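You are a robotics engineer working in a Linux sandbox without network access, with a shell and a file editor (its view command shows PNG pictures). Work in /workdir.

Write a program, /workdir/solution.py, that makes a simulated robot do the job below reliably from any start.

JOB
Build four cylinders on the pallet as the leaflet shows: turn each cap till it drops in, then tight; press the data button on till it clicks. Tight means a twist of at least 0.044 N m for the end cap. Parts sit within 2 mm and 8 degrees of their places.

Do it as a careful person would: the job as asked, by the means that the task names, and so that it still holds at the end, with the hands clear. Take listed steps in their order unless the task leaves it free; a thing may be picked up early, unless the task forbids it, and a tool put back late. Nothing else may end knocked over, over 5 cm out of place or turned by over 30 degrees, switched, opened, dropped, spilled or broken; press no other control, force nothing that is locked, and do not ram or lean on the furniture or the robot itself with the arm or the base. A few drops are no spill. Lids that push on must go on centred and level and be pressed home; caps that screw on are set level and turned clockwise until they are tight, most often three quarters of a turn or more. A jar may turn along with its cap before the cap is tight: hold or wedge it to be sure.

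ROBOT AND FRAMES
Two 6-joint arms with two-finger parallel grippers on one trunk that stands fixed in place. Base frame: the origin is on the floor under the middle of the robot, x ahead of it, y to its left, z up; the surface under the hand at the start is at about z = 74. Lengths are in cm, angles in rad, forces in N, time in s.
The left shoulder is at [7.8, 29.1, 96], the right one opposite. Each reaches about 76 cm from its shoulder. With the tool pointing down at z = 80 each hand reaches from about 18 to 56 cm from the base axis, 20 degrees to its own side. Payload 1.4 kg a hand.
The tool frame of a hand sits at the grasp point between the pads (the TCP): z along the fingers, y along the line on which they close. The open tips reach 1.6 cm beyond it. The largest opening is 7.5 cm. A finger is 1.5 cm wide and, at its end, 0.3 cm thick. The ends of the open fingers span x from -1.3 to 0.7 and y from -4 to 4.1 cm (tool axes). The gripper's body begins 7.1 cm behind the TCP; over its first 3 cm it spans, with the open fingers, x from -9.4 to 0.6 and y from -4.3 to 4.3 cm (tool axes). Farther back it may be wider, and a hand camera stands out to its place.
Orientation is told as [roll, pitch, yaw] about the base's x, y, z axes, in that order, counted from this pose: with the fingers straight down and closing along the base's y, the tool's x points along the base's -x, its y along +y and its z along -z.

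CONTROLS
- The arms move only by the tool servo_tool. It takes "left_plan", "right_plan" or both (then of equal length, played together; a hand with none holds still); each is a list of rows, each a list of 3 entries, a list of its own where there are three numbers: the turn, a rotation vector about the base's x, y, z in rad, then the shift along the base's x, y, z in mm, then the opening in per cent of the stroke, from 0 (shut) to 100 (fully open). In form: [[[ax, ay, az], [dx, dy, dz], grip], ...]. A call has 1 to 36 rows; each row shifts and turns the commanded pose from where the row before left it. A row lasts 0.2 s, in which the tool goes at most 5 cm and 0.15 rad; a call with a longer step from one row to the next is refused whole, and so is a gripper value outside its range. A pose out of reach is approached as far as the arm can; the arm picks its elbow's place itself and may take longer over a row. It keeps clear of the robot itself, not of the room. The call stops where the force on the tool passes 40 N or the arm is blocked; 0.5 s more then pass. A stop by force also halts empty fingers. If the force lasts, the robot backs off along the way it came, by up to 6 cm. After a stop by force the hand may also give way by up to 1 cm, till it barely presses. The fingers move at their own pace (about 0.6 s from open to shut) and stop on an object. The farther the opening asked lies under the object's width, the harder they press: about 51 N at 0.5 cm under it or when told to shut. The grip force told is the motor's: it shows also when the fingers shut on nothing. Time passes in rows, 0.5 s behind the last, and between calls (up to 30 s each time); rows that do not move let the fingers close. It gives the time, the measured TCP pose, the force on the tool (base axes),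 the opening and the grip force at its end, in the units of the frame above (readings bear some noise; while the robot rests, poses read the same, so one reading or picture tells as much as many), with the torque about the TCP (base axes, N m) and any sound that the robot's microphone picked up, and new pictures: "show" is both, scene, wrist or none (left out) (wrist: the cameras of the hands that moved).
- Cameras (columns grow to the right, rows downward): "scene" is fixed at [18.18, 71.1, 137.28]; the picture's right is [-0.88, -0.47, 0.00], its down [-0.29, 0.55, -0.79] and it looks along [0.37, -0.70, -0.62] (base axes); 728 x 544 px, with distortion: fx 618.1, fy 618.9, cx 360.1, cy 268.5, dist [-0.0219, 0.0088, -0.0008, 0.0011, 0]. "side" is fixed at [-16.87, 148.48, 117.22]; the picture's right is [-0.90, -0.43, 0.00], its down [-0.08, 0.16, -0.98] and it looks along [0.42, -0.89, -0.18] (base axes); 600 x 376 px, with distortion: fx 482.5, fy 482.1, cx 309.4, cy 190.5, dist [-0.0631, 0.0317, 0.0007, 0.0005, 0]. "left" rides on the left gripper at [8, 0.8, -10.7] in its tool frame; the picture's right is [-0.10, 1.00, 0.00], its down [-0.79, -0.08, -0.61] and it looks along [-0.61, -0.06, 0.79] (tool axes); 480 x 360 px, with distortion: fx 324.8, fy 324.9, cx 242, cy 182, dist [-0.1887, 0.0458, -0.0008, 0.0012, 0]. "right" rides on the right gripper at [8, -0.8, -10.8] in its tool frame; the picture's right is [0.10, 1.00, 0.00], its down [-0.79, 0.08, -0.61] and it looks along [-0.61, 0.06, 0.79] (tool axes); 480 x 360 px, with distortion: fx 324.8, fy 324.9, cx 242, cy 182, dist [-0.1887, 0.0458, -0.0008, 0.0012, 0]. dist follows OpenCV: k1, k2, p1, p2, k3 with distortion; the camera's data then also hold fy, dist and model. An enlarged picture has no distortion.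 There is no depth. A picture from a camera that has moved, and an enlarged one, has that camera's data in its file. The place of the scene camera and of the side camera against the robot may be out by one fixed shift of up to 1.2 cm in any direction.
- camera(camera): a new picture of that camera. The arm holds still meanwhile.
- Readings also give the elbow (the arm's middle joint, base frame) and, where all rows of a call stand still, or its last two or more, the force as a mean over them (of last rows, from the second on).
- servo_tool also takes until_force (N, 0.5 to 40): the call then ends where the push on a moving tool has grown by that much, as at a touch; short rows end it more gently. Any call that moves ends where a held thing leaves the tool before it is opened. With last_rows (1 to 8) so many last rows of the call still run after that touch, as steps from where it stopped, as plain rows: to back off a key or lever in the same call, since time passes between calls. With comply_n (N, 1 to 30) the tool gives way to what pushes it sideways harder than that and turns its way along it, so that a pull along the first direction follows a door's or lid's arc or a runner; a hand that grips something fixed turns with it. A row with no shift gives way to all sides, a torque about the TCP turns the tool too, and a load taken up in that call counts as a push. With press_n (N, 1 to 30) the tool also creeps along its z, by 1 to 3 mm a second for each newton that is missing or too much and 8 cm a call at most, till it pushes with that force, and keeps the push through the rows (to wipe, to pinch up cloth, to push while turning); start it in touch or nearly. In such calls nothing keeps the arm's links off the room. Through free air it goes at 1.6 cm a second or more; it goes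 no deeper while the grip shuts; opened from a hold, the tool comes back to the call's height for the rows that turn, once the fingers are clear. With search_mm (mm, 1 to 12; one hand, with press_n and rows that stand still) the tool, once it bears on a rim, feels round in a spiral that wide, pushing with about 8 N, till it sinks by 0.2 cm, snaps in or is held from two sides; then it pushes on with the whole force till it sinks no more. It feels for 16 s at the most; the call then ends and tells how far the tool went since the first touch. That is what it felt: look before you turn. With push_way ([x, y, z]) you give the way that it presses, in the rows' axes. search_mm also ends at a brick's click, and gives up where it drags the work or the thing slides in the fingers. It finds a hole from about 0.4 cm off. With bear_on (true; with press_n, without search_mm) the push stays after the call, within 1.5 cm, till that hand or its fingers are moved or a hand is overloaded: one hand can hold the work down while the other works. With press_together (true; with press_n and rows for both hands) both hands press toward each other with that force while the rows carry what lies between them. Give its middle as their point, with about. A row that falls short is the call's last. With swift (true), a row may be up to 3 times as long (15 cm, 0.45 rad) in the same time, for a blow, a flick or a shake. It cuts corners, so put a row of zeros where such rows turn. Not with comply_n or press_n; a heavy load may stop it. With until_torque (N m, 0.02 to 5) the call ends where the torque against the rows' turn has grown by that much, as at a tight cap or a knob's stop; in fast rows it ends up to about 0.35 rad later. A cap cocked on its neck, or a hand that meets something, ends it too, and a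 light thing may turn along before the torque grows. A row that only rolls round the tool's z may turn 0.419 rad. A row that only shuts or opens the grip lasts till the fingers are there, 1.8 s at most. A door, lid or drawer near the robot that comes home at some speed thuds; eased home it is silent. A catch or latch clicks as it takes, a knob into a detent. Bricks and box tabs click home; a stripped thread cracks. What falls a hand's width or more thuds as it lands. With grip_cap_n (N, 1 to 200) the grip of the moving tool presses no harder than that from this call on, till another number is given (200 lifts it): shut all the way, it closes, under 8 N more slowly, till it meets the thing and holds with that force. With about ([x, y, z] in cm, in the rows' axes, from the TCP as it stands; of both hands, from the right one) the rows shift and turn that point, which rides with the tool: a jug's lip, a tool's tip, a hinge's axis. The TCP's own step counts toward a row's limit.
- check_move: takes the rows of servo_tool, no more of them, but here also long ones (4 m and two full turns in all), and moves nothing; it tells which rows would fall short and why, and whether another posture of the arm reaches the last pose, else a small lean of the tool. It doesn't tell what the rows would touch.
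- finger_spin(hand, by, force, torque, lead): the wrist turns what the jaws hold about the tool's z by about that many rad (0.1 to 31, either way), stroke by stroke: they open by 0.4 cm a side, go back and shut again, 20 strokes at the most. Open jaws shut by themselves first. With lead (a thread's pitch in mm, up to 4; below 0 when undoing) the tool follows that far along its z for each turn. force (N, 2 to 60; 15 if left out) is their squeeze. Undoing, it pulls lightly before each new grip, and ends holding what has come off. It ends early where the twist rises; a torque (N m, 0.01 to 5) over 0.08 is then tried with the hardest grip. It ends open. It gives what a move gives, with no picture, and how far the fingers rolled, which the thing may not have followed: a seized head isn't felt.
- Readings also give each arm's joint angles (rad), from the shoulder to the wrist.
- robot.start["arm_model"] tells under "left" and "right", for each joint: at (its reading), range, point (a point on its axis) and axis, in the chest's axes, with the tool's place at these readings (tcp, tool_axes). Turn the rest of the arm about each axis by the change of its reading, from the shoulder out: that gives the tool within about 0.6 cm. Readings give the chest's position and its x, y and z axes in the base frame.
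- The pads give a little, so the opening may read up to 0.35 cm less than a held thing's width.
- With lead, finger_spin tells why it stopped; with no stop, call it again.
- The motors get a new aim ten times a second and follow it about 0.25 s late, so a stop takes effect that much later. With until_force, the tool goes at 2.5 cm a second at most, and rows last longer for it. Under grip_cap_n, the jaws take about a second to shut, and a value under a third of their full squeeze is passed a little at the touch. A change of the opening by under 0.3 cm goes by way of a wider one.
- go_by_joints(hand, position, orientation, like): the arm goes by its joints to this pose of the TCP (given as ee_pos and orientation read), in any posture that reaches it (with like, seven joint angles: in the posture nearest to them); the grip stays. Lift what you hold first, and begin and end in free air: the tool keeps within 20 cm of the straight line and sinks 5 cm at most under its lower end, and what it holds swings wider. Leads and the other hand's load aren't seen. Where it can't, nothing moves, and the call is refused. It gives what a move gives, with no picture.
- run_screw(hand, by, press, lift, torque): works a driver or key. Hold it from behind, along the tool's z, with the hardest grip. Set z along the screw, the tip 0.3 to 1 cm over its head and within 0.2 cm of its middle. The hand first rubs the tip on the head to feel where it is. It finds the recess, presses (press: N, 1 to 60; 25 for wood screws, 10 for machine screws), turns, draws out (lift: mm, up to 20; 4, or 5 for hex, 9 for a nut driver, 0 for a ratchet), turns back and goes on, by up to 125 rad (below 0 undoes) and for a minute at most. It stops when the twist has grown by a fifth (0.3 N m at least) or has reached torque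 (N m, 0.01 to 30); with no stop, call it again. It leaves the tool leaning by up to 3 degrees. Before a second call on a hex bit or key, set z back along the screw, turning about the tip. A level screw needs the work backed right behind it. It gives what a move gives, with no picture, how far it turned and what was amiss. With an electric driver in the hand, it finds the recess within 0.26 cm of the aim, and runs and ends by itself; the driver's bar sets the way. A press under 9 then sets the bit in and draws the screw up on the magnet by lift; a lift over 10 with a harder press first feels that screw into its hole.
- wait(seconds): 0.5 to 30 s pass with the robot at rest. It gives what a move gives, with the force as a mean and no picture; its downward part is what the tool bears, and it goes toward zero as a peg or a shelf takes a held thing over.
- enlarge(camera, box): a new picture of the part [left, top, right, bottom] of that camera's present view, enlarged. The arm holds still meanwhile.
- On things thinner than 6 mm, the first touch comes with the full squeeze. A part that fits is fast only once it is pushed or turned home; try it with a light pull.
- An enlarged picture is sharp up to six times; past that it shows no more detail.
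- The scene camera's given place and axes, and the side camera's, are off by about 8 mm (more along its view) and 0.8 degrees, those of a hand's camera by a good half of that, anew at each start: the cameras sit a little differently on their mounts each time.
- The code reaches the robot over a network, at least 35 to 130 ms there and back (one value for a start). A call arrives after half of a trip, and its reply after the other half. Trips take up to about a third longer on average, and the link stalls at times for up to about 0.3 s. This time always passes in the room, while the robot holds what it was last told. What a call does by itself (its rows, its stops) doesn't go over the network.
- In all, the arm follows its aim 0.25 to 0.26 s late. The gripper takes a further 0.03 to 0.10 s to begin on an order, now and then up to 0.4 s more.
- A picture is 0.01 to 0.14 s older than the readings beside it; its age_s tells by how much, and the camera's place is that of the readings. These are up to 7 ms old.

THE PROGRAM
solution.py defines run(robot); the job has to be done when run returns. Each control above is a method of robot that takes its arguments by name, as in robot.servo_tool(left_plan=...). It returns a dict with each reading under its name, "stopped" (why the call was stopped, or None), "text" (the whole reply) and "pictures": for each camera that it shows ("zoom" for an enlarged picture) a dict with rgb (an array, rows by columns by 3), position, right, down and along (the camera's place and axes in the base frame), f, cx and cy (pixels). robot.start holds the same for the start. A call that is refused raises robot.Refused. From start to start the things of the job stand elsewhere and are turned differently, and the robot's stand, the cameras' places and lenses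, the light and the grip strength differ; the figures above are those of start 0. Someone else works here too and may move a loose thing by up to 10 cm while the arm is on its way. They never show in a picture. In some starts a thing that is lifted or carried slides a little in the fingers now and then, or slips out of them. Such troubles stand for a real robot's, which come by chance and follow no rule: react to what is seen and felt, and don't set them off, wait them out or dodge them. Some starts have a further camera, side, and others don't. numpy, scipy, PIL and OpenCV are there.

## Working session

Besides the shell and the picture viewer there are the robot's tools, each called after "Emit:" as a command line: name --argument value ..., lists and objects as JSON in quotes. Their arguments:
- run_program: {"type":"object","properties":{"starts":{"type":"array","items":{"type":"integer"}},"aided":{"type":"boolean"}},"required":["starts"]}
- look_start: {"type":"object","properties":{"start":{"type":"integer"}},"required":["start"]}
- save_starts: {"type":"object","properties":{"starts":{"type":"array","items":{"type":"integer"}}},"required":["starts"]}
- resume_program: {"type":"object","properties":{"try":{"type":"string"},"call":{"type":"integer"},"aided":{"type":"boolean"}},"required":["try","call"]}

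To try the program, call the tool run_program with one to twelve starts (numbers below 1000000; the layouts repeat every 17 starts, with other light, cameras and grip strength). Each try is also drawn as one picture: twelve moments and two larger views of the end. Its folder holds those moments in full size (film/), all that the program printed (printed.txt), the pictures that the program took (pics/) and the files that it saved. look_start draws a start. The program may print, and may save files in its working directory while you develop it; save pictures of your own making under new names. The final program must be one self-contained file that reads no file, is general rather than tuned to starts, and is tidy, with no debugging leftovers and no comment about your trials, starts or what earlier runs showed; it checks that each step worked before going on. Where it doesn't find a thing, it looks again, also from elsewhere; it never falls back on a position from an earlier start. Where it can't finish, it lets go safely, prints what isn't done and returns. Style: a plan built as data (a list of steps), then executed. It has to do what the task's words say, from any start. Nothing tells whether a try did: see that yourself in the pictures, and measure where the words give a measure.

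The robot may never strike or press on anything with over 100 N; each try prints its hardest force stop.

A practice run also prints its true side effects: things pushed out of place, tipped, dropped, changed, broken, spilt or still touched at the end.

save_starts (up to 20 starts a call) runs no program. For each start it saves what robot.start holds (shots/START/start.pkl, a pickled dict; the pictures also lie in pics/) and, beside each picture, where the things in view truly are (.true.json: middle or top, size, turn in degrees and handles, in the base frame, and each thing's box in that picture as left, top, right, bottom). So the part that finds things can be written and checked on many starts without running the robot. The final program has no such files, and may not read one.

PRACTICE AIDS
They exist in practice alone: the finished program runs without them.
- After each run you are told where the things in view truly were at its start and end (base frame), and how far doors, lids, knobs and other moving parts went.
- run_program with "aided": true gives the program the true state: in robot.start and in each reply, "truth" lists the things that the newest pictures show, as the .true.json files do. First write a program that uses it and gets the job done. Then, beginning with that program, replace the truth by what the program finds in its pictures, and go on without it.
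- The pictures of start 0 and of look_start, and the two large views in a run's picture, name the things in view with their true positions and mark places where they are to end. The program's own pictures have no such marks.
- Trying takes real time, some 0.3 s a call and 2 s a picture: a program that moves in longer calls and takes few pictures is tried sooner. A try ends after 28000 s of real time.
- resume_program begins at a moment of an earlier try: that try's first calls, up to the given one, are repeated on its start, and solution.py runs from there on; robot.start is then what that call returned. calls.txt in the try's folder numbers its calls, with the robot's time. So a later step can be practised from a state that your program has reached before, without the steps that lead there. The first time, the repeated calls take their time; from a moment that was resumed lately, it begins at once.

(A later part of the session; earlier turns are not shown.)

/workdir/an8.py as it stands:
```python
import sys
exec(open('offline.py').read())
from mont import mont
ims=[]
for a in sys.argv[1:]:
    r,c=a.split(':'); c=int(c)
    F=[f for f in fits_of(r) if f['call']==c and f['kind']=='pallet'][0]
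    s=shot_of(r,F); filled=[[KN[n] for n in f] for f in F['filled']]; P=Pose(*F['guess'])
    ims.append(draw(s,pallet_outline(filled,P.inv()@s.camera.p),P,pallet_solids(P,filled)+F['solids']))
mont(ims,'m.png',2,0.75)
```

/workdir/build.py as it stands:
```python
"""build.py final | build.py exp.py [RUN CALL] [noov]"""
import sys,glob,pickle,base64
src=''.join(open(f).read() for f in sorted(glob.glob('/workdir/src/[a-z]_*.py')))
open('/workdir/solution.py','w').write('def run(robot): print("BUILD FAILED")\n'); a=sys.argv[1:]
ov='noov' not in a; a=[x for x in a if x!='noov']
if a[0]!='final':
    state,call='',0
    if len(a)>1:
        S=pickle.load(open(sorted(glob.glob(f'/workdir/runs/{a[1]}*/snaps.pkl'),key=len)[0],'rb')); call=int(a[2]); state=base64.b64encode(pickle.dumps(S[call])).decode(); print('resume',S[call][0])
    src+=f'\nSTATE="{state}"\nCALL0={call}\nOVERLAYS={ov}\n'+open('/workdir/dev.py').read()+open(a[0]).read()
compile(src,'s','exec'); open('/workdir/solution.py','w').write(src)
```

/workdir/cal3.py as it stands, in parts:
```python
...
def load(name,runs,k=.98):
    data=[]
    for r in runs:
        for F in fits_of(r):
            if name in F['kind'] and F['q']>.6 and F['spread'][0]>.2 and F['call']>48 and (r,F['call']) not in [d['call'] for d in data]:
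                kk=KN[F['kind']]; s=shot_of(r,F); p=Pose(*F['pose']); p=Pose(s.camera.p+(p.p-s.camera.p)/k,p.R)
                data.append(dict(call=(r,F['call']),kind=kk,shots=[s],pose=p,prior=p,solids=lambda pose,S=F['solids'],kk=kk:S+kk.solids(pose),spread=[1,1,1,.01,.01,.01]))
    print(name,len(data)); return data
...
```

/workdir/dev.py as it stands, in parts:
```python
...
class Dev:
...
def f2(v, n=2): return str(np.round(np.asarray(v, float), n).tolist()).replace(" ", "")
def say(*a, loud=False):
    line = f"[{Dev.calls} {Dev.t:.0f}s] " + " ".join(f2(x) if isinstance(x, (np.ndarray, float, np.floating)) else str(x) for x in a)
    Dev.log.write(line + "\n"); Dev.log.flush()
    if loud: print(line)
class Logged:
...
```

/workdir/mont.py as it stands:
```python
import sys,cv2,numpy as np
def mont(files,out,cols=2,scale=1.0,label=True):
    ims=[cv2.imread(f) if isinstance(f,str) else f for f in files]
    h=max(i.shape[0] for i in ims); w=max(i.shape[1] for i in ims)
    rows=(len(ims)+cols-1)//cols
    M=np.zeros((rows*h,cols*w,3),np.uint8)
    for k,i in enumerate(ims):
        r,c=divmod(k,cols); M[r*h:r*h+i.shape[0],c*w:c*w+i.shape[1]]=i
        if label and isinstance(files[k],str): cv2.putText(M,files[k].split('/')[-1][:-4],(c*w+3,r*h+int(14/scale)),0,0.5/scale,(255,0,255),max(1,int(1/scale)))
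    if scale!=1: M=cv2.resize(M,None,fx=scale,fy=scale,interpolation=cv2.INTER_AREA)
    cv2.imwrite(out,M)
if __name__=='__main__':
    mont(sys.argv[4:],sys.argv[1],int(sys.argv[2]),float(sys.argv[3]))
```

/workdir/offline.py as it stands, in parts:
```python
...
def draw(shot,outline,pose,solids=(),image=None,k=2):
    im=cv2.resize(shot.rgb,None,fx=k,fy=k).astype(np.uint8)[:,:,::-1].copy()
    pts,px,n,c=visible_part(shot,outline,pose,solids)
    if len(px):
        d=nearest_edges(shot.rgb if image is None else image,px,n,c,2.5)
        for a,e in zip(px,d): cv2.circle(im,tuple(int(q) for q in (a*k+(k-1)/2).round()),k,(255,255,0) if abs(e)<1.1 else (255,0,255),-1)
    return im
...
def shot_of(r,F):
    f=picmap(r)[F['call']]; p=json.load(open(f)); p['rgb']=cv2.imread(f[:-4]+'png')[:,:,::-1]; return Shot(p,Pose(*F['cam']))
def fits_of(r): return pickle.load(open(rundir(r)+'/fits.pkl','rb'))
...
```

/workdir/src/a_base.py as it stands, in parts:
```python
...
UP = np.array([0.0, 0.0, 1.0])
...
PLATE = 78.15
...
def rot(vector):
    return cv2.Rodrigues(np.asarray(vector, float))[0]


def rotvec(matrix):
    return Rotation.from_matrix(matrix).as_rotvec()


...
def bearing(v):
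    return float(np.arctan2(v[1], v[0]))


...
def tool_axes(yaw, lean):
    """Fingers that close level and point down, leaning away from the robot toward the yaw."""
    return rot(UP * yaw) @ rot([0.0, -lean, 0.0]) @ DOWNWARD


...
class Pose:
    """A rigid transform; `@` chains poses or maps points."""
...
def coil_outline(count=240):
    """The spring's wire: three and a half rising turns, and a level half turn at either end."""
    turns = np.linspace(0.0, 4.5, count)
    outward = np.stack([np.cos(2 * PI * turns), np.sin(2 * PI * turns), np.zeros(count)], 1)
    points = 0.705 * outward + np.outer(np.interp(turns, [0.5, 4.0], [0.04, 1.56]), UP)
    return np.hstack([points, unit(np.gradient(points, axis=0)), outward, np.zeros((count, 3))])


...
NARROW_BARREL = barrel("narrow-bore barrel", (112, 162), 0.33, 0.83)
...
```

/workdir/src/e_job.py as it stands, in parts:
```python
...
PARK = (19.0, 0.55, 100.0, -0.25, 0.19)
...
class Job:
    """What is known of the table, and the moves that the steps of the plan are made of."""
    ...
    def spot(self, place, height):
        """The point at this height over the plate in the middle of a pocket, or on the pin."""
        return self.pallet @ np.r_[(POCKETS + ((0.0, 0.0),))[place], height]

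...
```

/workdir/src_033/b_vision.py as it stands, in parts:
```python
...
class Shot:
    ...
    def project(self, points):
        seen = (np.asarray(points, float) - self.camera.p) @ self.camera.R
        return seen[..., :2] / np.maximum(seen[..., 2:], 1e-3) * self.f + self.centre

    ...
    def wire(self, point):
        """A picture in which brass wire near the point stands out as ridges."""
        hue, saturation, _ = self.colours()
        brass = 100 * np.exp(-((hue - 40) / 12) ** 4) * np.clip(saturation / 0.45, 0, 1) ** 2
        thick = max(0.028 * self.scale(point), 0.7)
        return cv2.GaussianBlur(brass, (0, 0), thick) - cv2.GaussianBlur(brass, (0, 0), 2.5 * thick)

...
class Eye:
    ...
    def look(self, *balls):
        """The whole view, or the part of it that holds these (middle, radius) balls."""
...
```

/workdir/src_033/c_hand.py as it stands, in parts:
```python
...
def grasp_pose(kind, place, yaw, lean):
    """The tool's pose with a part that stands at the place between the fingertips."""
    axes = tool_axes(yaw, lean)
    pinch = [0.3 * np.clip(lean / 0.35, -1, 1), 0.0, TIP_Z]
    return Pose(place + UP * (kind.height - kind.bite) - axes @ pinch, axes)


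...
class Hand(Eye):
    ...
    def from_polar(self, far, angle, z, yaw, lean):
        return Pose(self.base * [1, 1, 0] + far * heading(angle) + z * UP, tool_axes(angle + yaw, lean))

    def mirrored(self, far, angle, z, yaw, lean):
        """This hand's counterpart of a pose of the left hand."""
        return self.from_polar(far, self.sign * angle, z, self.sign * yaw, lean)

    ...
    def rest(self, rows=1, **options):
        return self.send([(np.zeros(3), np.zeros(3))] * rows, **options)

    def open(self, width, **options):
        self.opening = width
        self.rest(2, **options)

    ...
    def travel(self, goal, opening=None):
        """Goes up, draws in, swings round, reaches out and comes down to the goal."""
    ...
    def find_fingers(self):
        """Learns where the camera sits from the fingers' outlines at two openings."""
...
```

Emit:
run_program --starts '[2]'

```text
start 2: the program ran to its end; ended at 47 s after 32 calls; force stops 0; side effects: none; picture: runs/036_start2/film.png
truly, at the start (base frame, cm): workpiece pallet middle [58.0, -9.3, 76.4], turned -174.0 degrees; wide-bore barrel middle [41.8, 6.0, 75.2], turned 60.0 degrees; large piston middle [39.9, -16.7, 75.1], turned -110.0 degrees; coil spring middle [52.4, 10.7, 74.8], turned 158.0 degrees; narrow-bore barrel middle [64.7, 23.3, 75.2], turned 112.0 degrees; small piston middle [46.1, -24.4, 75.1], turned 18.0 degrees; coil spring middle [54.4, -32.6, 74.8], turned 121.0 degrees; wide-bore barrel middle [52.1, 18.6, 75.2], turned 149.0 degrees; large piston middle [33.0, -19.5, 75.1], turned 27.0 degrees; coil spring middle [37.3, -32.6, 74.8], turned 11.0 degrees; narrow-bore barrel middle [34.9, 17.3, 75.2], turned 93.0 degrees; small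 piston middle [53.3, 6.3, 75.1], turned 170.0 degrees; coil spring middle [33.8, -11.3, 74.8], turned -152.0 degrees; end cap middle [44.1, -30.3, 74.4], turned 0.0 degrees; end cap middle [53.6, -38.9, 74.4], turned 6.0 degrees; end cap middle [41.0, -37.9, 74.4], turned -123.0 degrees
truly, at the end (base frame, cm): workpiece pallet middle [58.0, -9.3, 76.4], turned -174.0 degrees; wide-bore barrel middle [41.8, 6.0, 75.2], turned 60.0 degrees; large piston middle [39.9, -16.7, 75.1], turned -110.0 degrees; coil spring middle [52.4, 10.7, 74.8], turned 158.0 degrees; narrow-bore barrel middle [64.7, 23.3, 75.2], turned 112.0 degrees; small piston middle [46.1, -24.4, 75.1], turned 18.0 degrees; coil spring middle [54.4, -32.6, 74.8], turned 121.0 degrees; wide-bore barrel middle [52.1, 18.6, 75.2], turned 149.0 degrees; large piston middle [33.0, -19.5, 75.1], turned 27.0 degrees; coil spring middle [37.3, -32.6, 74.8], turned 11.0 degrees; narrow-bore barrel middle [34.9, 17.3, 75.2], turned 93.0 degrees; small piston middle [53.3, 6.3, 75.1], turned 170.0 degrees; coil spring middle [33.8, -11.3, 74.8], turned -152.0 degrees; end cap middle [44.1, -30.3, 74.4], turned 0.0 degrees; end cap middle [53.6, -38.9, 74.4], turned 6.0 degrees; end cap middle [41.0, -37.9, 74.4], turned -123.0 degrees
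[7 12s] goal [53.88,-4.86,84.65] [54.08,0.48,84.65,0.0,0.3]
[9 14s] SEE at once tcp [53.98,-4.81,84.82] q [0.487,1.159,0.0,0.555,1.133,1.578,-0.005] off [-1.26,-0.61,-0.18] [-7.22,3.49,-0.26] 0.51
[11 18s] SEE wait tcp [54.04,-4.8,84.85] q [0.485,1.159,0.0,0.552,1.131,1.576,-0.005] off [0.33,0.16,-0.74] [0.91,2.72,0.42] 0.99
[13 20s] SEE wait tcp [54.03,-4.81,84.84] q [0.485,1.159,0.0,0.552,1.131,1.576,-0.005] off [0.34,0.16,-0.74] [0.92,2.71,0.42] 0.99
[15 22s] SEE rest tcp [54.02,-4.82,84.82] q [0.485,1.159,0.0,0.552,1.131,1.576,-0.005] off [0.34,0.17,-0.74] [0.89,2.7,0.41] 0.99
[17 24s] SEE rest tcp [54.02,-4.82,84.81] q [0.485,1.159,0.0,0.553,1.131,1.576,-0.005] off [0.34,0.18,-0.74] [0.92,2.7,0.41] 0.99
[19 26s] SEE down tcp [53.87,-4.79,83.57] q [0.487,1.145,0.0,0.63,1.07,1.576,-0.005] off [0.33,0.24,-0.71] [0.93,2.71,0.51] 0.97
[20 31s] goal [55.52,-15.93,84.65] [51.49,0.28,84.65,0.0,0.2]
[22 35s] SEE at once tcp [55.5,-16.28,84.75] q [0.271,1.105,0.0,0.658,1.178,1.571,-0.007] off [-0.48,0.39,-0.47] [1.59,2.97,0.24] 0.94
[24 38s] SEE wait tcp [55.53,-16.15,84.85] q [0.274,1.103,0.0,0.653,1.178,1.573,-0.007] off [-0.42,0.53,-0.35] [1.58,2.71,0.41] 0.94
[26 40s] SEE wait tcp [55.51,-16.15,84.83] q [0.274,1.103,0.0,0.653,1.178,1.573,-0.007] off [-0.42,0.53,-0.34] [1.56,2.7,0.39] 0.95
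[28 42s] SEE rest tcp [55.5,-16.16,84.8] q [0.274,1.105,0.0,0.653,1.178,1.573,-0.007] off [-0.43,0.53,-0.35] [1.55,2.71,0.4] 0.95
[30 45s] SEE rest tcp [55.48,-16.16,84.79] q [0.274,1.105,0.0,0.654,1.178,1.573,-0.007] off [-0.43,0.53,-0.34] [1.58,2.71,0.4] 0.95
[32 47s] SEE down tcp [55.43,-16.15,83.79] q [0.274,1.105,0.0,0.689,1.145,1.573,-0.007] off [-0.38,0.52,-0.33] [1.62,2.71,0.41] 0.96
```

```bash
cd /workdir; python3 an8.py 036_start2:9 036_start2:11; grep -n "^\[\(7\|8\|9\|10\) " runs/036_start2/log.txt | cut -c1-220 | head -30; cat runs/036_start2/calls.txt | sed -n 6,13p
```

```text
5:[7 12s]     r 24 d [22.21,34.45,-17.93] w [0.01,-0.11,0.87] -> [44.51,-5.52,82.33] F [-0.3,0.9,1.4] T [-0.03,0.04,-0.04] g 4.0 0.1  
6:[7 12s] goal [53.88,-4.86,84.65] [54.08,0.48,84.65,0.0,0.3]
7:[8 14s]     r 10 d [9.37,0.66,2.32] w [-0.01,0.01,-0.08] -> [53.87,-4.83,84.77] F [10.9,5.6,0.3] T [-0.03,0.07,0.02] g 4.0 0.1  
8:[9 14s]   fit 9 pallet [61.76,-10.5,77.87] moved [0.54,0.1,-0.28] yaw 0.95 tilt [-1.1,1.1] q 0.29 219
9:[9 14s]   fit 9 pallet [61.8,-10.29,77.78] moved [0.04,0.21,-0.09] yaw -2.71 tilt [-1.7,4.3] q 0.34 221
10:[9 14s]   fit 9 pallet [61.81,-10.29,77.78] moved [0.01,0.01,-0.0] yaw -3.0 tilt [-1.7,4.6] q 0.34 221
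11:[9 14s]   fit 9 pallet [61.57,-10.57,78.01] moved [0.32,0.08,-0.14] yaw 1.69 tilt [2.1,1.6] q 0.23 226
12:[9 14s]   fit 9 pallet [61.7,-10.4,77.88] moved [0.13,0.17,-0.13] yaw -0.25 tilt [4.0,3.2] q 0.28 230
13:[9 14s]   fit 9 pallet [61.89,-10.23,77.69] moved [0.19,0.17,-0.19] yaw -2.58 tilt [3.4,4.9] q 0.34 231
14:[9 14s]   fit 9 pallet [56.69,-10.63,77.96] moved [-0.04,0.31,-0.19] yaw 6.84 tilt [0.5,5.2] q 0.43 203
15:[9 14s]   fit 9 pallet [56.76,-10.55,78.0] moved [0.07,0.08,0.03] yaw 7.26 tilt [1.6,6.4] q 0.43 209
16:[9 14s]   fit 9 pallet [56.71,-10.57,78.03] moved [-0.05,-0.03,0.04] yaw 7.16 tilt [1.4,6.4] q 0.45 208
17:[9 14s]   fit 9 pallet [57.37,-11.17,78.43] moved [-0.12,-0.03,0.28] yaw 5.01 tilt [3.6,2.6] q 0.27 202
18:[9 14s]   fit 9 pallet [57.17,-11.44,78.78] moved [-0.2,-0.27,0.36] yaw 4.41 tilt [5.4,3.4] q 0.28 193
19:[9 14s]   fit 9 pallet [57.15,-11.45,78.8] moved [-0.01,-0.01,0.02] yaw 4.32 tilt [5.5,3.5] q 0.28 193
20:[9 14s]   fit 9 pallet [56.73,-10.6,77.91] moved [-0.04,0.19,-0.24] yaw 7.02 tilt [0.5,5.1] q 0.44 206
21:[9 14s]   fit 9 pallet [57.03,-10.45,77.65] moved [0.3,0.15,-0.26] yaw 6.79 tilt [0.6,5.2] q 0.46 215
22:[9 14s]   fit 9 pallet [57.11,-10.41,77.57] moved [0.07,0.04,-0.08] yaw 6.9 tilt [0.4,5.1] q 0.46 218
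23:[9 14s]   fit 9 pallet [56.75,-10.59,77.88] moved [0.23,0.28,-0.27] yaw 6.98 tilt [0.4,5.1] q 0.43 206
24:[9 14s]   fit 9 pallet [57.04,-10.45,77.65] moved [0.29,0.14,-0.24] yaw 6.8 tilt [0.6,5.2] q 0.46 215
25:[9 14s]   fit 9 pallet [57.11,-10.41,77.57] moved [0.07,0.04,-0.08] yaw 6.9 tilt [0.4,5.1] q 0.46 218
26:[9 14s]   fit 9 pallet [56.33,-10.76,78.52] moved [0.04,0.19,0.37] yaw 5.27 tilt [2.6,6.3] q 0.41 196
27:[9 14s]   fit 9 pallet [56.41,-10.68,78.6] moved [0.08,0.08,0.07] yaw 6.65 tilt [4.5,7.7] q 0.48 206
28:[9 14s]   fit 9 pallet [56.61,-10.59,78.41] moved [0.2,0.09,-0.18] yaw 6.95 tilt [4.9,7.7] q 0.47 212
29:[9 14s]   fit 9 pallet [56.44,-10.78,78.14] moved [0.13,0.33,-0.01] yaw 4.5 tilt [-0.4,4.1] q 0.36 196
30:[9 14s]   fit 9 pallet [56.33,-10.76,78.52] moved [-0.11,0.02,0.38] yaw 5.19 tilt [2.6,6.4] q 0.41 196
31:[9 14s]   fit 9 pallet [56.41,-10.68,78.59] moved [0.09,0.08,0.07] yaw 6.61 tilt [4.5,7.7] q 0.46 206
32:[9 14s]   fit 9 pallet [56.71,-10.61,77.93] moved [0.37,0.3,-0.22] yaw 6.85 tilt [0.4,5.2] q 0.42 205
33:[9 14s]   fit 9 pallet [56.79,-10.53,77.97] moved [0.08,0.07,0.04] yaw 7.33 tilt [1.7,6.4] q 0.42 211
34:[9 14s]   fit 9 pallet [56.94,-10.46,77.97] moved [0.15,0.07,-0.01] yaw 7.58 tilt [3.5,7.2] q 0.51 219
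6 6.5 s enlarge
7 11.9 s servo_tool
8 14.5 s servo_tool
9 14.5 s enlarge
10 18.2 s wait
11 18.2 s enlarge
12 20.3 s wait
13 20.3 s enlargeTraceback (most recent call last):
  File "/workdir/an8.py", line 7, in <module>
    F=[f for f in fits_of(r) if f['call']==c and f['kind']=='pallet'][0]
                  ~~~~~~~^^^
  File "<string>", line 23, in fits_of
FileNotFoundError: [Errno 2] No such file or directory: '/workdir/runs/036_start2/fits.pkl'
```

View /workdir/m.png

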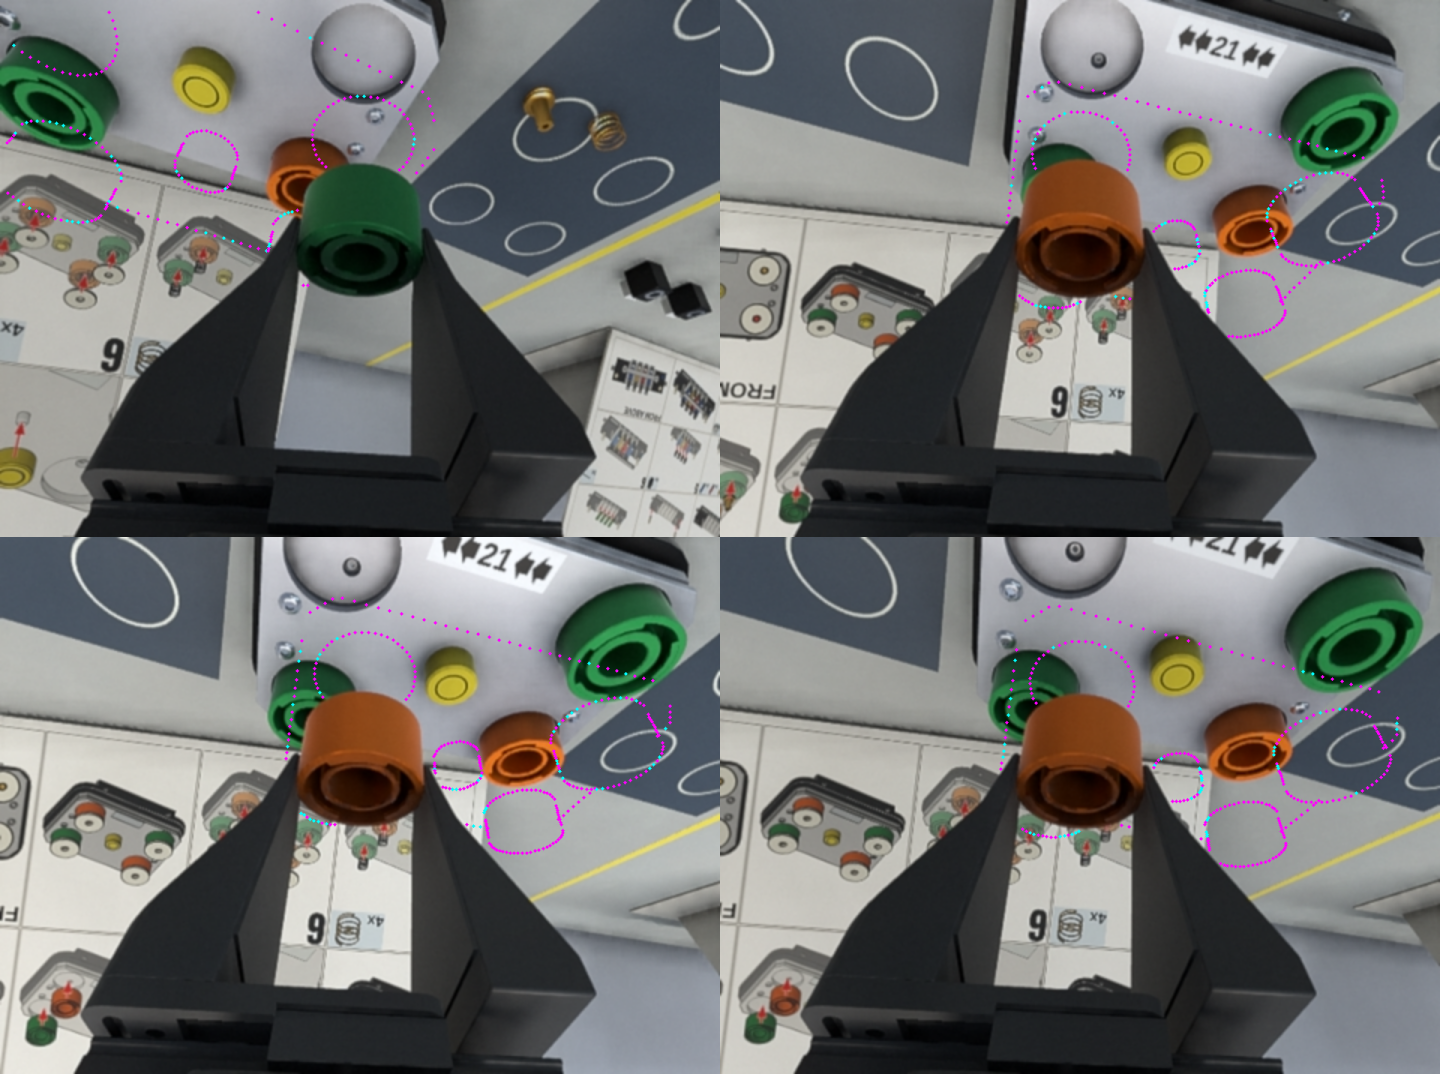

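```bash
cd /workdir; ls runs/036_start2/pics | grep png | head; python3 mont.py m.png 2 1.0 $(ls runs/036_start2/pics/*zoom.png | sed -n 3,4p); for f in $(ls runs/036_start2/pics/*zoom.json | sed -n 3,4p); do cat $f | tr -d ' \n'; echo; done
```

```text
000_left.png
000_right.png
000_scene.png
000_side.png
005_zoom.png
007_zoom.png
011_zoom.png
014_zoom.png
016_zoom.png
018_zoom.png
{"position":[44.69,-10.44,92.78],"right":[-0.549,0.835,-0.0362],"down":[0.4649,0.341,0.8171],"along":[0.6946,0.4317,-0.5754],"f":269.8,"cx":243.6,"cy":180.6,"age_s":0.043}
{"position":[44.74,-10.44,92.79],"right":[-0.5491,0.835,-0.0358],"down":[0.4637,0.34,0.8181],"along":[0.6954,0.4326,-0.5739],"f":269.8,"cx":243.6,"cy":180.6,"age_s":0.043}
```

View /workdir/m.png

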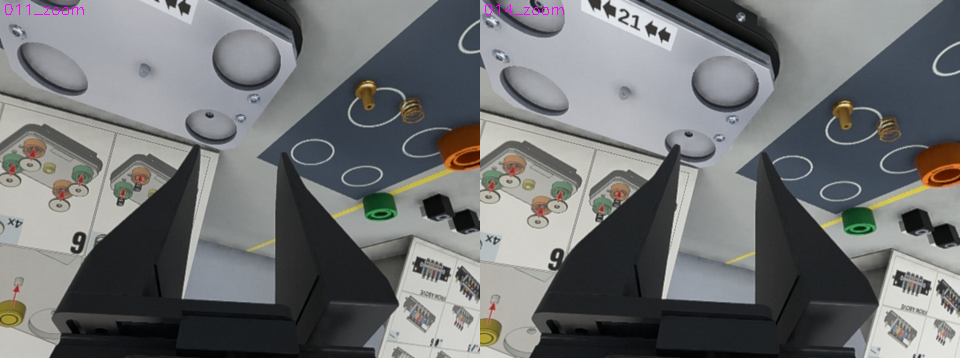

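```bash
cd /workdir; cat > y3.py <<'E'
def run(robot):
    robot=Logged(robot); Dev.most=150; Dev.longest=400
    job=Job(robot); h=job.hands[1]
    for hand in job.hands: hand.travel(hand.mirrored(*PARK))
    h.find_fingers()
    job.pallet=Pose([58.2,-9.85,PLATE],rot(UP*np.radians(8.1)))
    for place,lean,frm,pace in ((3,0.3,[44.3,-5.4,80.0],3.0),(3,0.3,[44.3,-5.4,80.0],1.5),(1,0.2,[41.9,4.9,80.0],3.0),(0,0.6,[41.9,4.9,80.0],3.0)):
        frm=np.array(frm)
        h.travel(Pose(frm+UP*2,tool_axes(bearing(frm-h.base),lean)),4.0)
        above=job.spot(place,3.6)
        g=grasp_pose(NARROW_BARREL,above,bearing(above-h.base),lean)
        mv=h.move; first=[True]
        def once(*a,**k):
            if first[0]: first[0]=False; mv(*a,pace=pace)
        h.move=once
        try: h.travel(g)
        except Trouble as t: say(t,loud=True)
        h.move=mv
        S=[]
        for k in range(7):
            s=h.look(); S.append((Dev.t,h.reading.p.copy(),s))
            if k>3: time.sleep(0.5)
        ref=cv2.cvtColor(S[-1][2].rgb,cv2.COLOR_RGB2GRAY)[:130]
        say('CASE',place,pace,g.p,f2(h.reply['right_joint angles'],2),loud=True)
        for t,p,s in S:
            d,_=cv2.phaseCorrelate(ref,cv2.cvtColor(s.rgb,cv2.COLOR_RGB2GRAY)[:130])
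            told=s.project(job.pallet.p)-S[-1][2].project(job.pallet.p)
            say('  ',f"{t:.2f}",p,'shift',f2(d,1),'told',f2(told,1),loud=True)
E
python3 build.py y3.py noov
```

```text
(no output)
```

Emit:
run_program --starts '[2]'

```text
start 2: the program ran to its end; ended at 43 s after 42 calls; force stops 0; side effects: none; picture: runs/037_start2/film.png
truly, at the start (base frame, cm): workpiece pallet middle [58.0, -9.3, 76.4], turned -174.0 degrees; wide-bore barrel middle [41.8, 6.0, 75.2], turned 60.0 degrees; large piston middle [39.9, -16.7, 75.1], turned -110.0 degrees; coil spring middle [52.4, 10.7, 74.8], turned 158.0 degrees; narrow-bore barrel middle [64.7, 23.3, 75.2], turned 112.0 degrees; small piston middle [46.1, -24.4, 75.1], turned 18.0 degrees; coil spring middle [54.4, -32.6, 74.8], turned 121.0 degrees; wide-bore barrel middle [52.1, 18.6, 75.2], turned 149.0 degrees; large piston middle [33.0, -19.5, 75.1], turned 27.0 degrees; coil spring middle [37.3, -32.6, 74.8], turned 11.0 degrees; narrow-bore barrel middle [34.9, 17.3, 75.2], turned 93.0 degrees; small piston middle [53.3, 6.3, 75.1], turned 170.0 degrees; coil spring middle [33.8, -11.3, 74.8], turned -152.0 degrees; end cap middle [44.1, -30.3, 74.4], turned 0.0 degrees; end cap middle [53.6, -38.9, 74.4], turned 6.0 degrees; end cap middle [41.0, -37.9, 74.4], turned -123.0 degrees
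truly, at the end (base frame, cm): workpiece pallet middle [58.0, -9.3, 76.4], turned -174.0 degrees; wide-bore barrel middle [41.8, 6.0, 75.2], turned 60.0 degrees; large piston middle [39.9, -16.7, 75.1], turned -110.0 degrees; coil spring middle [52.4, 10.7, 74.8], turned 158.0 degrees; narrow-bore barrel middle [64.7, 23.3, 75.2], turned 112.0 degrees; small piston middle [46.1, -24.4, 75.1], turned 18.0 degrees; coil spring middle [54.4, -32.6, 74.8], turned 121.0 degrees; wide-bore barrel middle [52.1, 18.6, 75.2], turned 149.0 degrees; large piston middle [33.0, -19.5, 75.1], turned 27.0 degrees; coil spring middle [37.3, -32.6, 74.8], turned 11.0 degrees; narrow-bore barrel middle [34.9, 17.3, 75.2], turned 93.0 degrees; small piston middle [53.3, 6.3, 75.1], turned 170.0 degrees; coil spring middle [33.8, -11.3, 74.8], turned -152.0 degrees; end cap middle [44.1, -30.3, 74.4], turned 0.0 degrees; end cap middle [53.6, -38.9, 74.4], turned 6.0 degrees; end cap middle [41.0, -37.9, 74.4], turned -123.0 degrees
[15 14s] CASE 3 3.0 [53.88,-4.86,84.65] [0.49,1.17,0.0,0.54,1.15,1.57,0.0]
[15 14s]    14.50 [53.84,-4.79,84.69] shift [0.2,-33.2] told [-2.5,-0.4]
[15 14s]    14.50 [53.99,-4.82,84.84] shift [1.5,-26.5] told [-0.8,-3.7]
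[15 14s]    14.50 [54.05,-4.83,84.9] shift [0.1,-33.5] told [-0.2,-5.2]
[15 14s]    14.50 [54.08,-4.83,84.93] shift [-0.1,-31.6] told [0.1,-5.9]
[15 14s]    14.50 [54.07,-4.83,84.93] shift [-0.3,-25.9] told [0.1,-5.6]
[15 14s]    14.50 [53.92,-4.93,84.71] shift [0.0,0.4] told [0.1,-0.1]
[15 14s]    14.50 [53.9,-4.93,84.7] shift [0.0,0.5] told [0.0,0.0]
[24 22s] CASE 3 1.5 [53.88,-4.86,84.65] [0.48,1.15,0.0,0.6,1.09,1.57,-0.0]
[24 22s]    22.30 [54.1,-4.85,84.31] shift [-0.0,0.4] told [0.8,0.5]
[24 22s]    22.30 [54.09,-4.82,84.33] shift [-0.0,0.4] told [0.2,0.0]
[24 22s]    22.30 [54.08,-4.81,84.33] shift [-0.0,0.4] told [-0.0,0.0]
[24 22s]    22.30 [54.08,-4.81,84.34] shift [-0.0,0.4] told [0.0,-0.1]
[24 22s]    22.30 [54.08,-4.81,84.34] shift [-0.0,0.4] told [0.0,-0.1]
[24 22s]    22.30 [54.08,-4.81,84.34] shift [0.0,0.5] told [0.0,-0.1]
[24 22s]    22.30 [54.07,-4.81,84.34] shift [0.0,0.5] told [0.0,0.0]
[33 32s] CASE 1 3.0 [55.52,-15.93,84.65] [0.28,1.12,0.0,0.64,1.18,1.57,0.0]
[33 32s]    31.80 [55.62,-15.9,84.55] shift [0.2,-5.8] told [0.7,-0.1]
[33 32s]    31.80 [55.69,-15.89,84.63] shift [0.2,-5.8] told [0.9,-1.8]
[33 32s]    31.80 [55.77,-15.82,84.76] shift [0.2,-5.7] told [0.5,-4.3]
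[33 32s]    31.80 [55.73,-15.82,84.71] shift [0.2,-5.4] told [0.4,-3.4]
[33 32s]    31.80 [55.66,-15.85,84.62] shift [0.1,-2.7] told [0.2,-1.4]
[33 32s]    31.80 [55.6,-15.86,84.56] shift [0.0,0.4] told [-0.0,-0.2]
[33 32s]    31.80 [55.6,-15.86,84.55] shift [0.0,0.5] told [0.0,0.0]
[42 42s] CASE 0 3.0 [60.14,-4.09,84.54] [0.44,1.06,0.0,0.84,0.65,1.57,-0.01]
[42 42s]    42.00 [60.18,-4.24,84.65] shift [-0.1,0.4] told [0.6,0.2]
[42 42s]    42.00 [60.14,-4.14,84.68] shift [-0.1,0.4] told [-2.0,-1.1]
[42 42s]    42.00 [60.09,-4.07,84.69] shift [-0.0,0.4] told [-4.0,-1.5]
[42 42s]    42.00 [60.15,-4.13,84.69] shift [-0.0,0.4] told [-2.0,-1.8]
[42 42s]    42.00 [60.16,-4.19,84.69] shift [-0.0,0.4] told [-0.5,-1.0]
[42 42s]    42.00 [60.15,-4.22,84.67] shift [-0.0,0.5] told [-0.0,-0.0]
[42 42s]    42.00 [60.15,-4.22,84.67] shift [-0.0,0.5] told [0.0,0.0]
```

```bash
cd /workdir; grep -n "^\[\(55[7-9]\|56[0-9]\) " runs/033_start10/log.txt | cut -c1-420 | head -40; echo; grep -n "^\[\(779\|78[0-3]\) " runs/033_start7/log.txt | cut -c1-520 | head; echo; grep -h "blocked\|robot's body\|out of reach" runs/03[1-5]*/log.txt | cut -c1-600 | head -20
```

```text
1167:[557 546s]   fit 556 pallet [38.4,-0.31,78.24] moved [0.02,0.02,0.09] yaw 13.12 tilt [-0.1,-0.2] q 0.89 319
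1168:[557 546s]   fit 556 pallet [38.4,-0.29,78.23] moved [0.0,0.03,-0.01] yaw 13.0 tilt [-0.3,-0.1] q 0.81 426
1169:[557 546s]   level r q [0.648,0.503,0.0,1.74,0.702,1.555,-0.003] skew [1.07,1.59,0.37] sag 0.02 P
1170:[557 546s]   fit 557 large piston [36.36,-6.57,77.84] moved [-0.0,-0.03,0.12] tilt [-0.1,-0.7] q 0.89 38
1171:[557 546s]   fit 557 large piston [36.34,-6.58,77.87] moved [-0.02,-0.05,-0.55] tilt [-0.1,-0.7] q 0.92 38
1172:[557 546s]   fit 557 large piston [36.37,-6.56,79.01] moved [0.01,-0.02,-0.11] tilt [-0.4,-1.6] q 0.33 52
1173:[557 546s]   fit 557 large piston [36.34,-6.54,79.69] moved [-0.03,-0.0,-0.13] tilt [-0.4,0.1] q 0.4 81
1174:[557 546s] inspect large piston [-0.02,-0.05,0.15] [-0.07,-0.7] 0.92 38 barrel z78.7 y70 t0
1175:[557 546s] SNAP 11
1176:[557 546s] STEP 11 spring at pocket 1
1177:[558 554s]     r 21 d [-13.94,-33.14,15.84] w [0.0,-0.02,-0.95] -> [22.31,-39.82,100.25] F [-0.9,1.9,-2.4] T [-0.07,0.0,-0.03] g 1.65 0.1  
1178:[559 559s]     l 24 d [-0.16,-43.22,-18.53] w [0.09,0.36,-1.18] -> [22.22,-3.41,81.76] F [-1.0,2.1,2.2] T [0.08,0.04,-0.01] g 3.06 0.1  
1179:[560 559s]   fit 560 spring [22.16,-2.39,74.84] moved [-0.25,0.34,0.84] tilt [0.2,-0.7] q 0.59 240
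1180:[560 559s]   fit 560 spring [22.16,-2.39,74.84] moved [0.0,-0.0,-0.0] tilt [0.2,-0.6] q 0.57 240
1181:[560 559s]   fit 560 spring [22.15,-2.38,74.87] moved [0.41,0.51,0.87] tilt [0.1,-0.8] q 0.55 240
1182:[560 559s]   fit 560 spring [22.16,-2.4,74.83] moved [0.01,-0.02,-0.04] tilt [0.2,-0.6] q 0.58 240
1183:[562 559s]   fit 562 spring [22.13,-2.33,75.02] moved [-0.21,0.36,1.02] tilt [0.4,-1.2] q 0.57 240
1184:[562 559s]   fit 562 spring [22.14,-2.34,75.0] moved [0.01,-0.01,-0.02] tilt [0.4,-0.9] q 0.61 240
1185:[563 559s]   fit 563 spring [22.15,-2.36,74.92] moved [-0.28,0.36,0.92] tilt [0.1,-0.4] q 0.48 240
1186:[563 559s]   fit 563 spring [22.16,-2.38,74.89] moved [0.01,-0.01,-0.03] tilt [-0.1,-0.3] q 0.55 240
1187:[563 559s]   fit 563 spring [22.14,-2.36,74.93] moved [0.41,0.53,0.93] tilt [0.2,-0.3] q 0.47 240
1188:[563 559s]   fit 563 spring [22.16,-2.38,74.9] moved [0.02,-0.01,-0.03] tilt [-0.1,-0.2] q 0.53 240
1189:[565 559s]   fit 565 spring [22.31,-2.54,74.06] moved [-0.01,0.14,0.06] tilt [0.5,-0.1] q 0.41 240
1190:[565 559s]   fit 565 spring [22.12,-2.33,75.05] moved [-0.19,0.21,0.99] tilt [0.4,-1.0] q 0.61 240
1191:[565 559s] TROUBLE the spring is not where it was seen
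1192:[566 566s]     l 3 d [0.0,0.0,0.0] w [0.0,0.0,0.0] -> [22.18,-3.37,81.74] F [-0.6,1.8,0.5] T [0.02,0.01,-0.01] g 4.05 0.2  
1193:[567 568s]     l 7 d [-0.0,0.0,4.63] w [-0.0,0.0,-0.0] -> [22.3,-3.1,85.6] F [3.0,-5.0,-0.6] T [0.06,0.02,-0.01] g 4.05 0.2  
1194:[568 570s]     l 16 d [5.32,22.67,14.27] w [-0.3,-0.4,0.42] -> [20.83,-0.34,86.86] F [0.6,0.0,-1.1] T [0.04,0.01,0.02] g 7.46 0.0  stops so far: 1 | stopped in row 4 (left hand): the arm was blocked (arm near the robot's body); the commanded pose is now the measured one
1195:[568 570s] TROUBLE the left arm was stopped: stopped in row 4 (left hand): the arm was blocked (arm near the robot's body); the commanded pose is now the measured one
1196:[569 571s]     l 3 d [0.0,0.0,0.0] w [0.0,0.0,0.0] -> [20.84,-0.35,86.86] F [0.0,0.1,0.2] T [0.04,0.01,0.03] g 7.46 0.0  stops so far: 1

1666:[779 744s]   fit 778 pallet [44.45,13.85,78.07] moved [-0.1,-0.03,-0.08] yaw -4.93 tilt [0.3,0.2] q 0.92 316
1667:[779 744s]   fit 778 pallet [44.47,13.88,78.04] moved [0.02,0.02,-0.02] yaw -5.03 tilt [0.2,0.3] q 0.85 415
1668:[779 744s]   level r q [0.838,1.124,0.0,0.627,1.185,1.553,-0.003] skew [0.7,1.11,0.2] sag 0.17 P
1669:[779 744s]   fit 779 spring [40.47,8.59,78.63] moved [-0.18,-0.02,0.48] tilt [1.0,0.2] q 0.86 100
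1670:[779 744s]   fit 779 spring [40.46,8.58,78.65] moved [-0.19,-0.03,-0.2] tilt [1.0,0.3] q 0.85 102
1671:[779 744s]   fit 779 spring [40.46,8.57,79.2] moved [-0.19,-0.03,-0.35] tilt [1.3,0.1] q 0.42 169
1672:[779 744s]   fit 779 spring [40.47,8.58,79.58] moved [-0.18,-0.03,-0.67] tilt [1.6,0.0] q 0.3 240
1673:[779 744s] inspect spring [-0.19,-0.03,0.5] [0.97,0.26] 0.85 102 barrel z78.7 y172 t0
1674:[779 744s] SNAP 15
1675:[779 744s] STEP 15 end cap at pocket 1

[92 58s]     r 10 d [-0.89,0.71,-2.75] w [-0.0,0.0,0.0] -> [39.63,1.32,84.26] F [2.1,1.9,0.8] T [0.0,-0.01,-0.02] g 2.1 36.2  right hand out of reach, approached as far as the arm can: row 2 (row 2: joint 4 at its end (1 is at the shoulder); short by 0.7 cm and 0.0 rad)
[249 224s]     r 30 d [4.32,59.79,-18.02] w [0.04,-0.1,1.23] -> [19.71,-1.45,86.76] F [0.2,-1.0,0.6] T [0.01,0.04,0.03] g 5.58 0.1  right hand out of reach, approached as far as the arm can: row 18 (row 18: the arm would meet the robot's body; short by 2.7 cm and 0.052 rad)
[568 570s]     l 16 d [5.32,22.67,14.27] w [-0.3,-0.4,0.42] -> [20.83,-0.34,86.86] F [0.6,0.0,-1.1] T [0.04,0.01,0.02] g 7.46 0.0  stops so far: 1 | stopped in row 4 (left hand): the arm was blocked (arm near the robot's body); the commanded pose is now the measured one
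[568 570s] TROUBLE the left arm was stopped: stopped in row 4 (left hand): the arm was blocked (arm near the robot's body); the commanded pose is now the measured one
[571 573s]     l 14 d [6.78,19.92,13.01] w [-0.31,-0.4,0.42] -> [20.11,1.12,86.5] F [3.8,-5.7,-1.3] T [0.08,0.0,0.03] g 7.46 0.1  left hand out of reach, approached as far as the arm can: row 1 (row 1: the arm would meet the robot's body; short by 0.4 cm and 0.0 rad) | stops so far: 1
[583 583s]     l 17 d [-5.7,-22.55,-19.09] w [0.29,0.29,-0.67] -> [19.48,6.32,87.6] F [-2.6,6.0,-0.4] T [-0.06,-0.04,-0.1] g 3.86 0.0  left hand out of reach, approached as far as the arm can: row 10 (row 10: the arm would meet the robot's body; short by 0.9 cm and 0.017 rad) | stops so far: 1
[66 45s]     l 33 d [13.77,-56.57,-18.66] w [-0.13,-0.15,-1.3] -> [20.06,10.51,86.79] F [0.1,0.1,0.3] T [0.05,0.01,0.0] g 3.8 0.1  left hand out of reach, approached as far as the arm can: row 15 (row 15: the arm would meet the robot's body; short by 1.4 cm and 0.052 rad)
[750 747s]     r 3 d [1.73,0.18,-2.79] w [-0.0,-0.01,-0.0] -> [65.27,-16.24,79.38] F [-0.2,0.8,0.8] T [-0.01,0.05,0.04] g 5.55 0.0  right hand out of reach, approached as far as the arm can: row 3 (row 3: the arm is stretched; short by 0.8 cm and 0.0 rad)
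[754 752s]     r 7 d [0.0,0.0,4.57] w [0.0,0.0,-0.0] -> [63.13,-16.54,83.5] F [4.9,0.8,-1.0] T [-0.03,0.07,0.02] g 6.54 0.0  right hand out of reach, approached as far as the arm can: row 6 (row 6: the arm can't take that pose from this posture; short by 0.9 cm and 0.0 rad)
[330 300s]     r 6 d [-0.0,0.0,3.3] w [0.0,-0.0,0.0] -> [53.65,-4.74,85.92] F [5.6,1.7,-1.1] T [0.01,0.01,0.04] g 3.89 28.0  right hand out of reach, approached as far as the arm can: row 4 (row 4: the arm can't take that pose from this posture; short by 0.7 cm and 0.0 rad)
[407 380s]     r 20 d [14.04,-20.64,6.09] w [-0.0,0.0,-0.5] -> [55.45,-15.69,85.0] F [-5.2,-2.5,0.3] T [0.07,-0.04,0.04] g 3.92 29.0  right hand out of reach, approached as far as the arm can: row 20 (row 20: the arm can't take that pose from this posture; short by 0.5 cm and 0.017 rad)
[410 384s]     r 4 d [0.0,0.0,1.86] w [-0.0,-0.0,-0.0] -> [56.12,-15.65,87.41] F [-5.0,-0.5,-0.2] T [0.02,-0.1,0.0] g 3.92 29.1  right hand out of reach, approached as far as the arm can: row 4 (row 4: the arm can't take that pose from this posture; short by 0.8 cm and 0.0 rad)
[781 756s]     l 22 d [2.7,-40.13,-19.14] w [-0.0,-0.0,-1.57] -> [21.06,11.65,87.47] F [-0.5,-0.2,0.1] T [0.0,-0.02,-0.04] g 5.65 0.1  stops so far: 1 | stopped in row 16 (left hand): the arm was blocked (arm near the robot's body); the commanded pose is now the measured one
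[781 756s] TROUBLE the left arm was stopped: stopped in row 16 (left hand): the arm was blocked (arm near the robot's body); the commanded pose is now the measured one
```

```bash
cd /workdir; python3 - <<'E'
import pickle,json,glob
import numpy as np
S=pickle.load(open('shots/0/start.pkl','rb'))
m=S['arm_model']['left']
for k,v in m.items(): print(k,np.round(v,2).tolist() if k not in ('names',) else v)
# nearest parts in each layout
for s in range(17):
    T={}
    for f in glob.glob(f'shots/{s}/**/*.true.json',recursive=True):
        d=json.load(open(f)); d=d['things'] if isinstance(d,dict) else d
        for t in d:
            c=t.get('centre') or t.get('middle'); T[(t['name'],round(c[0]),round(c[1]))]=c
    near=sorted([(c[0],c[1],k[0]) for k,c in T.items() if c[0]<25])
    print(s,[(x,y,n.split()[-1]) for x,y,n in near])
E
```

```text
at [0.48, 0.18, 0.0, 1.52, 1.43, 1.56, 0.49]
range [[-2.58, 3.02], [-1.54, 2.06], [0.0, 0.0], [0.03, 3.05], [-1.54, 1.54], [0.03, 3.11], [-2.06, 2.06]]
point [[6.0, 30.0, -4.09], [7.77, 29.07, 0.0], [7.77, 29.07, 0.0], [12.01, 26.83, 25.96], [34.2, 15.14, 28.68], [37.73, 13.28, 21.3], [34.24, 15.09, 17.75]]
axis [[0.0, 0.0, -1.0], [0.47, 0.88, 0.0], [0.0, 0.0, 0.0], [0.47, 0.88, 0.0], [0.47, 0.88, 0.0], [0.88, -0.47, 0.01], [-0.0, 0.01, 1.0]]Traceback (most recent call last):
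  File "<stdin>", line 5, in <module>
    return _wrapfunc(a, 'round', decimals=decimals, out=out)
    return _wrapit(obj, method, *args, **kwds)
    result = getattr(arr, method)(*args, **kwds)
numpy._core._exceptions._UFuncOutputCastingError: Cannot cast ufunc 'multiply' output from dtype('float64') to dtype('bool') with casting rule 'same_kind'
```

```bash
cd /workdir; python3 - <<'E'
import pickle,json,glob
import numpy as np
for s in range(17):
    T={}
    for f in glob.glob(f'shots/{s}/**/*.true.json',recursive=True):
        d=json.load(open(f)); d=d['things'] if isinstance(d,dict) else d
        for t in d:
            c=t.get('centre') or t.get('middle'); T[(t['name'],round(c[0]),round(c[1]))]=c
    near=sorted([(c[0],c[1],k[0]) for k,c in T.items() if c[0]<26])
    print(s,[(x,y,n.split()[-1]) for x,y,n in near])
E
grep -rn "check_move" --include=*.py . | grep -v runs/ | head -5; ls runs/033_start10/pics | grep -c zoom; python3 - <<'E'
exec(open('/workdir/offline.py').read())
from mont import mont
r='033_start10'; ims=[]
for c in (560,563):
    F=[f for f in fits_of(r) if f['call']==c][-1]; s=shot_of(r,F); P=Pose(*F['pose'])
    ims+=[cv2.resize(s.rgb,None,fx=2,fy=2).astype(np.uint8)[:,:,::-1].copy(),draw(s,coil_outline(),P,F['solids'],s.wire(P.p))]
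mont(ims,'/workdir/m.png',2,0.6)
E
```

```text
0 []
1 [(24.4, -4.3, 'spring'), (24.6, 10.5, 'spring'), (25.6, -10.3, 'cap')]
2 []
3 []
4 []
5 [(20.5, -17.5, 'piston'), (20.7, -11.0, 'barrel'), (23.5, 10.9, 'piston')]
6 [(24.0, -12.7, 'spring')]
7 [(20.2, 7.9, 'cap'), (20.8, 15.0, 'barrel'), (23.3, -13.4, 'cap'), (24.9, -1.4, 'cap'), (25.1, 30.1, 'piston')]
8 [(21.9, -21.1, 'spring'), (22.3, 15.6, 'piston'), (22.5, 2.4, 'piston'), (24.3, -14.3, 'cap')]
9 [(23.4, -20.6, 'spring'), (23.5, 17.3, 'piston')]
10 [(18.9, 1.0, 'spring'), (22.0, -3.1, 'spring')]
11 [(24.9, -16.4, 'spring'), (25.9, -4.1, 'spring')]
12 []
13 []
14 []
15 [(18.3, 29.7, 'piston'), (21.3, 21.1, 'piston'), (21.7, -8.7, 'spring'), (22.4, 3.0, 'cap'), (25.3, -7.9, 'spring')]
16 []
734
```

View /workdir/m.png

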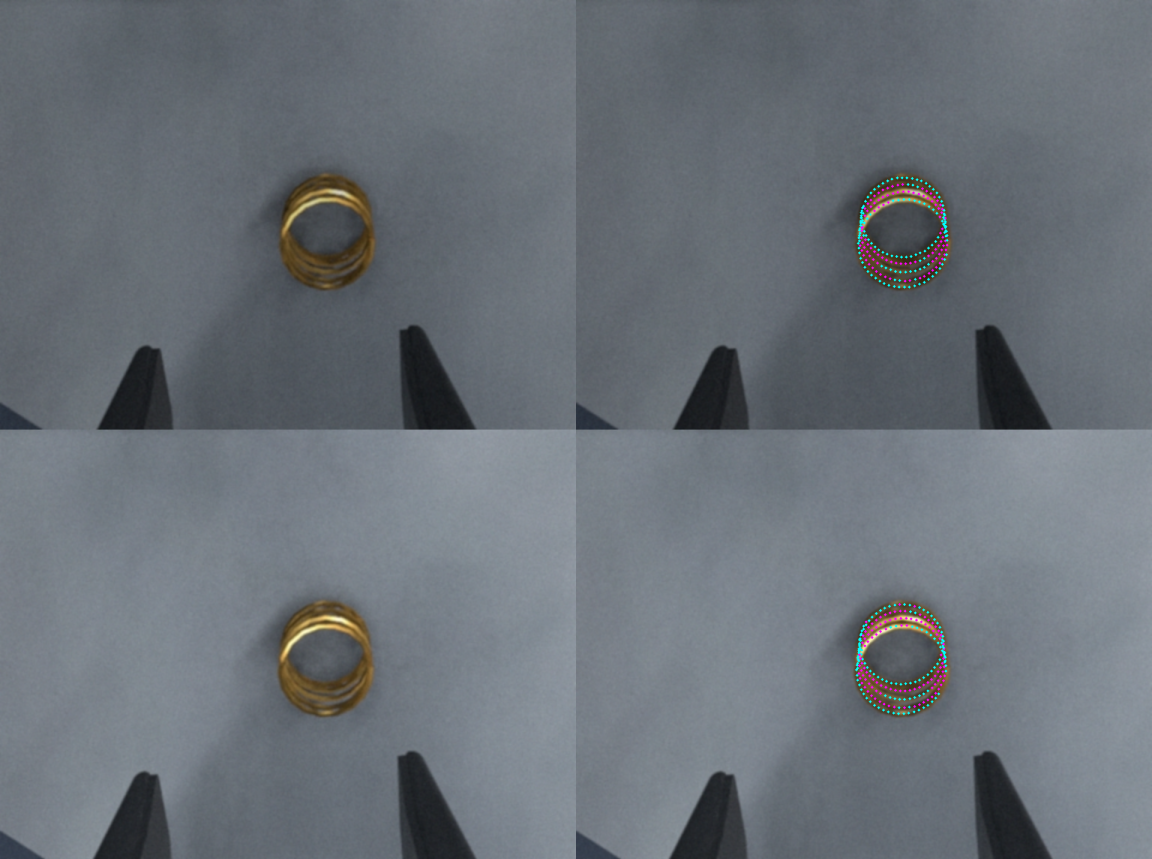

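```bash
cd /workdir; cat > y4.py <<'E'
def run(robot):
    job=Job(robot); h=job.hands[0]
    for hand in job.hands: hand.travel(hand.mirrored(*PARK))
    h.travel(h.from_polar(36,-0.6,88,0,0.2),4.0)
    h.rest(2)
    out=[]; t0=time.monotonic()
    def check(*poses):
        way=(h.pose,)+poses
        plan=[[rotvec(b.R@a.R.T).tolist(),(10*(b.p-a.p)).tolist(),53.0] for a,b in zip(way,way[1:])]
        try: r=robot.check_move(left_plan=plan); return r['text'] if isinstance(r,dict) else str(r), r
        except robot.Refused as e: return 'REFUSED '+str(e),None
    first=True
    for y in (15,0):
      for z in (77,82,87,92):
        for swing in (-1.2,-0.6,0,0.6,1.2):
          for lean in (-0.2,0.0,0.2):
            if time.monotonic()-t0>200: break
            yaw=bearing(np.array([20,y,0])-h.base)+swing
            R=tool_axes(yaw,lean)
            ps=[Pose([x,y,z],R) for x in np.arange(29,14.9,-1.0)]
            t,r=check(*ps)
            if first: print(t[:900],list(r.keys()) if r else ''); first=False
            out.append((y,z,yaw,lean,t))
    pickle.dump(out,open('probe.pkl','wb')); print(len(out),time.monotonic()-t0)
E
python3 build.py y4.py noov
```

```text
(no output)
```

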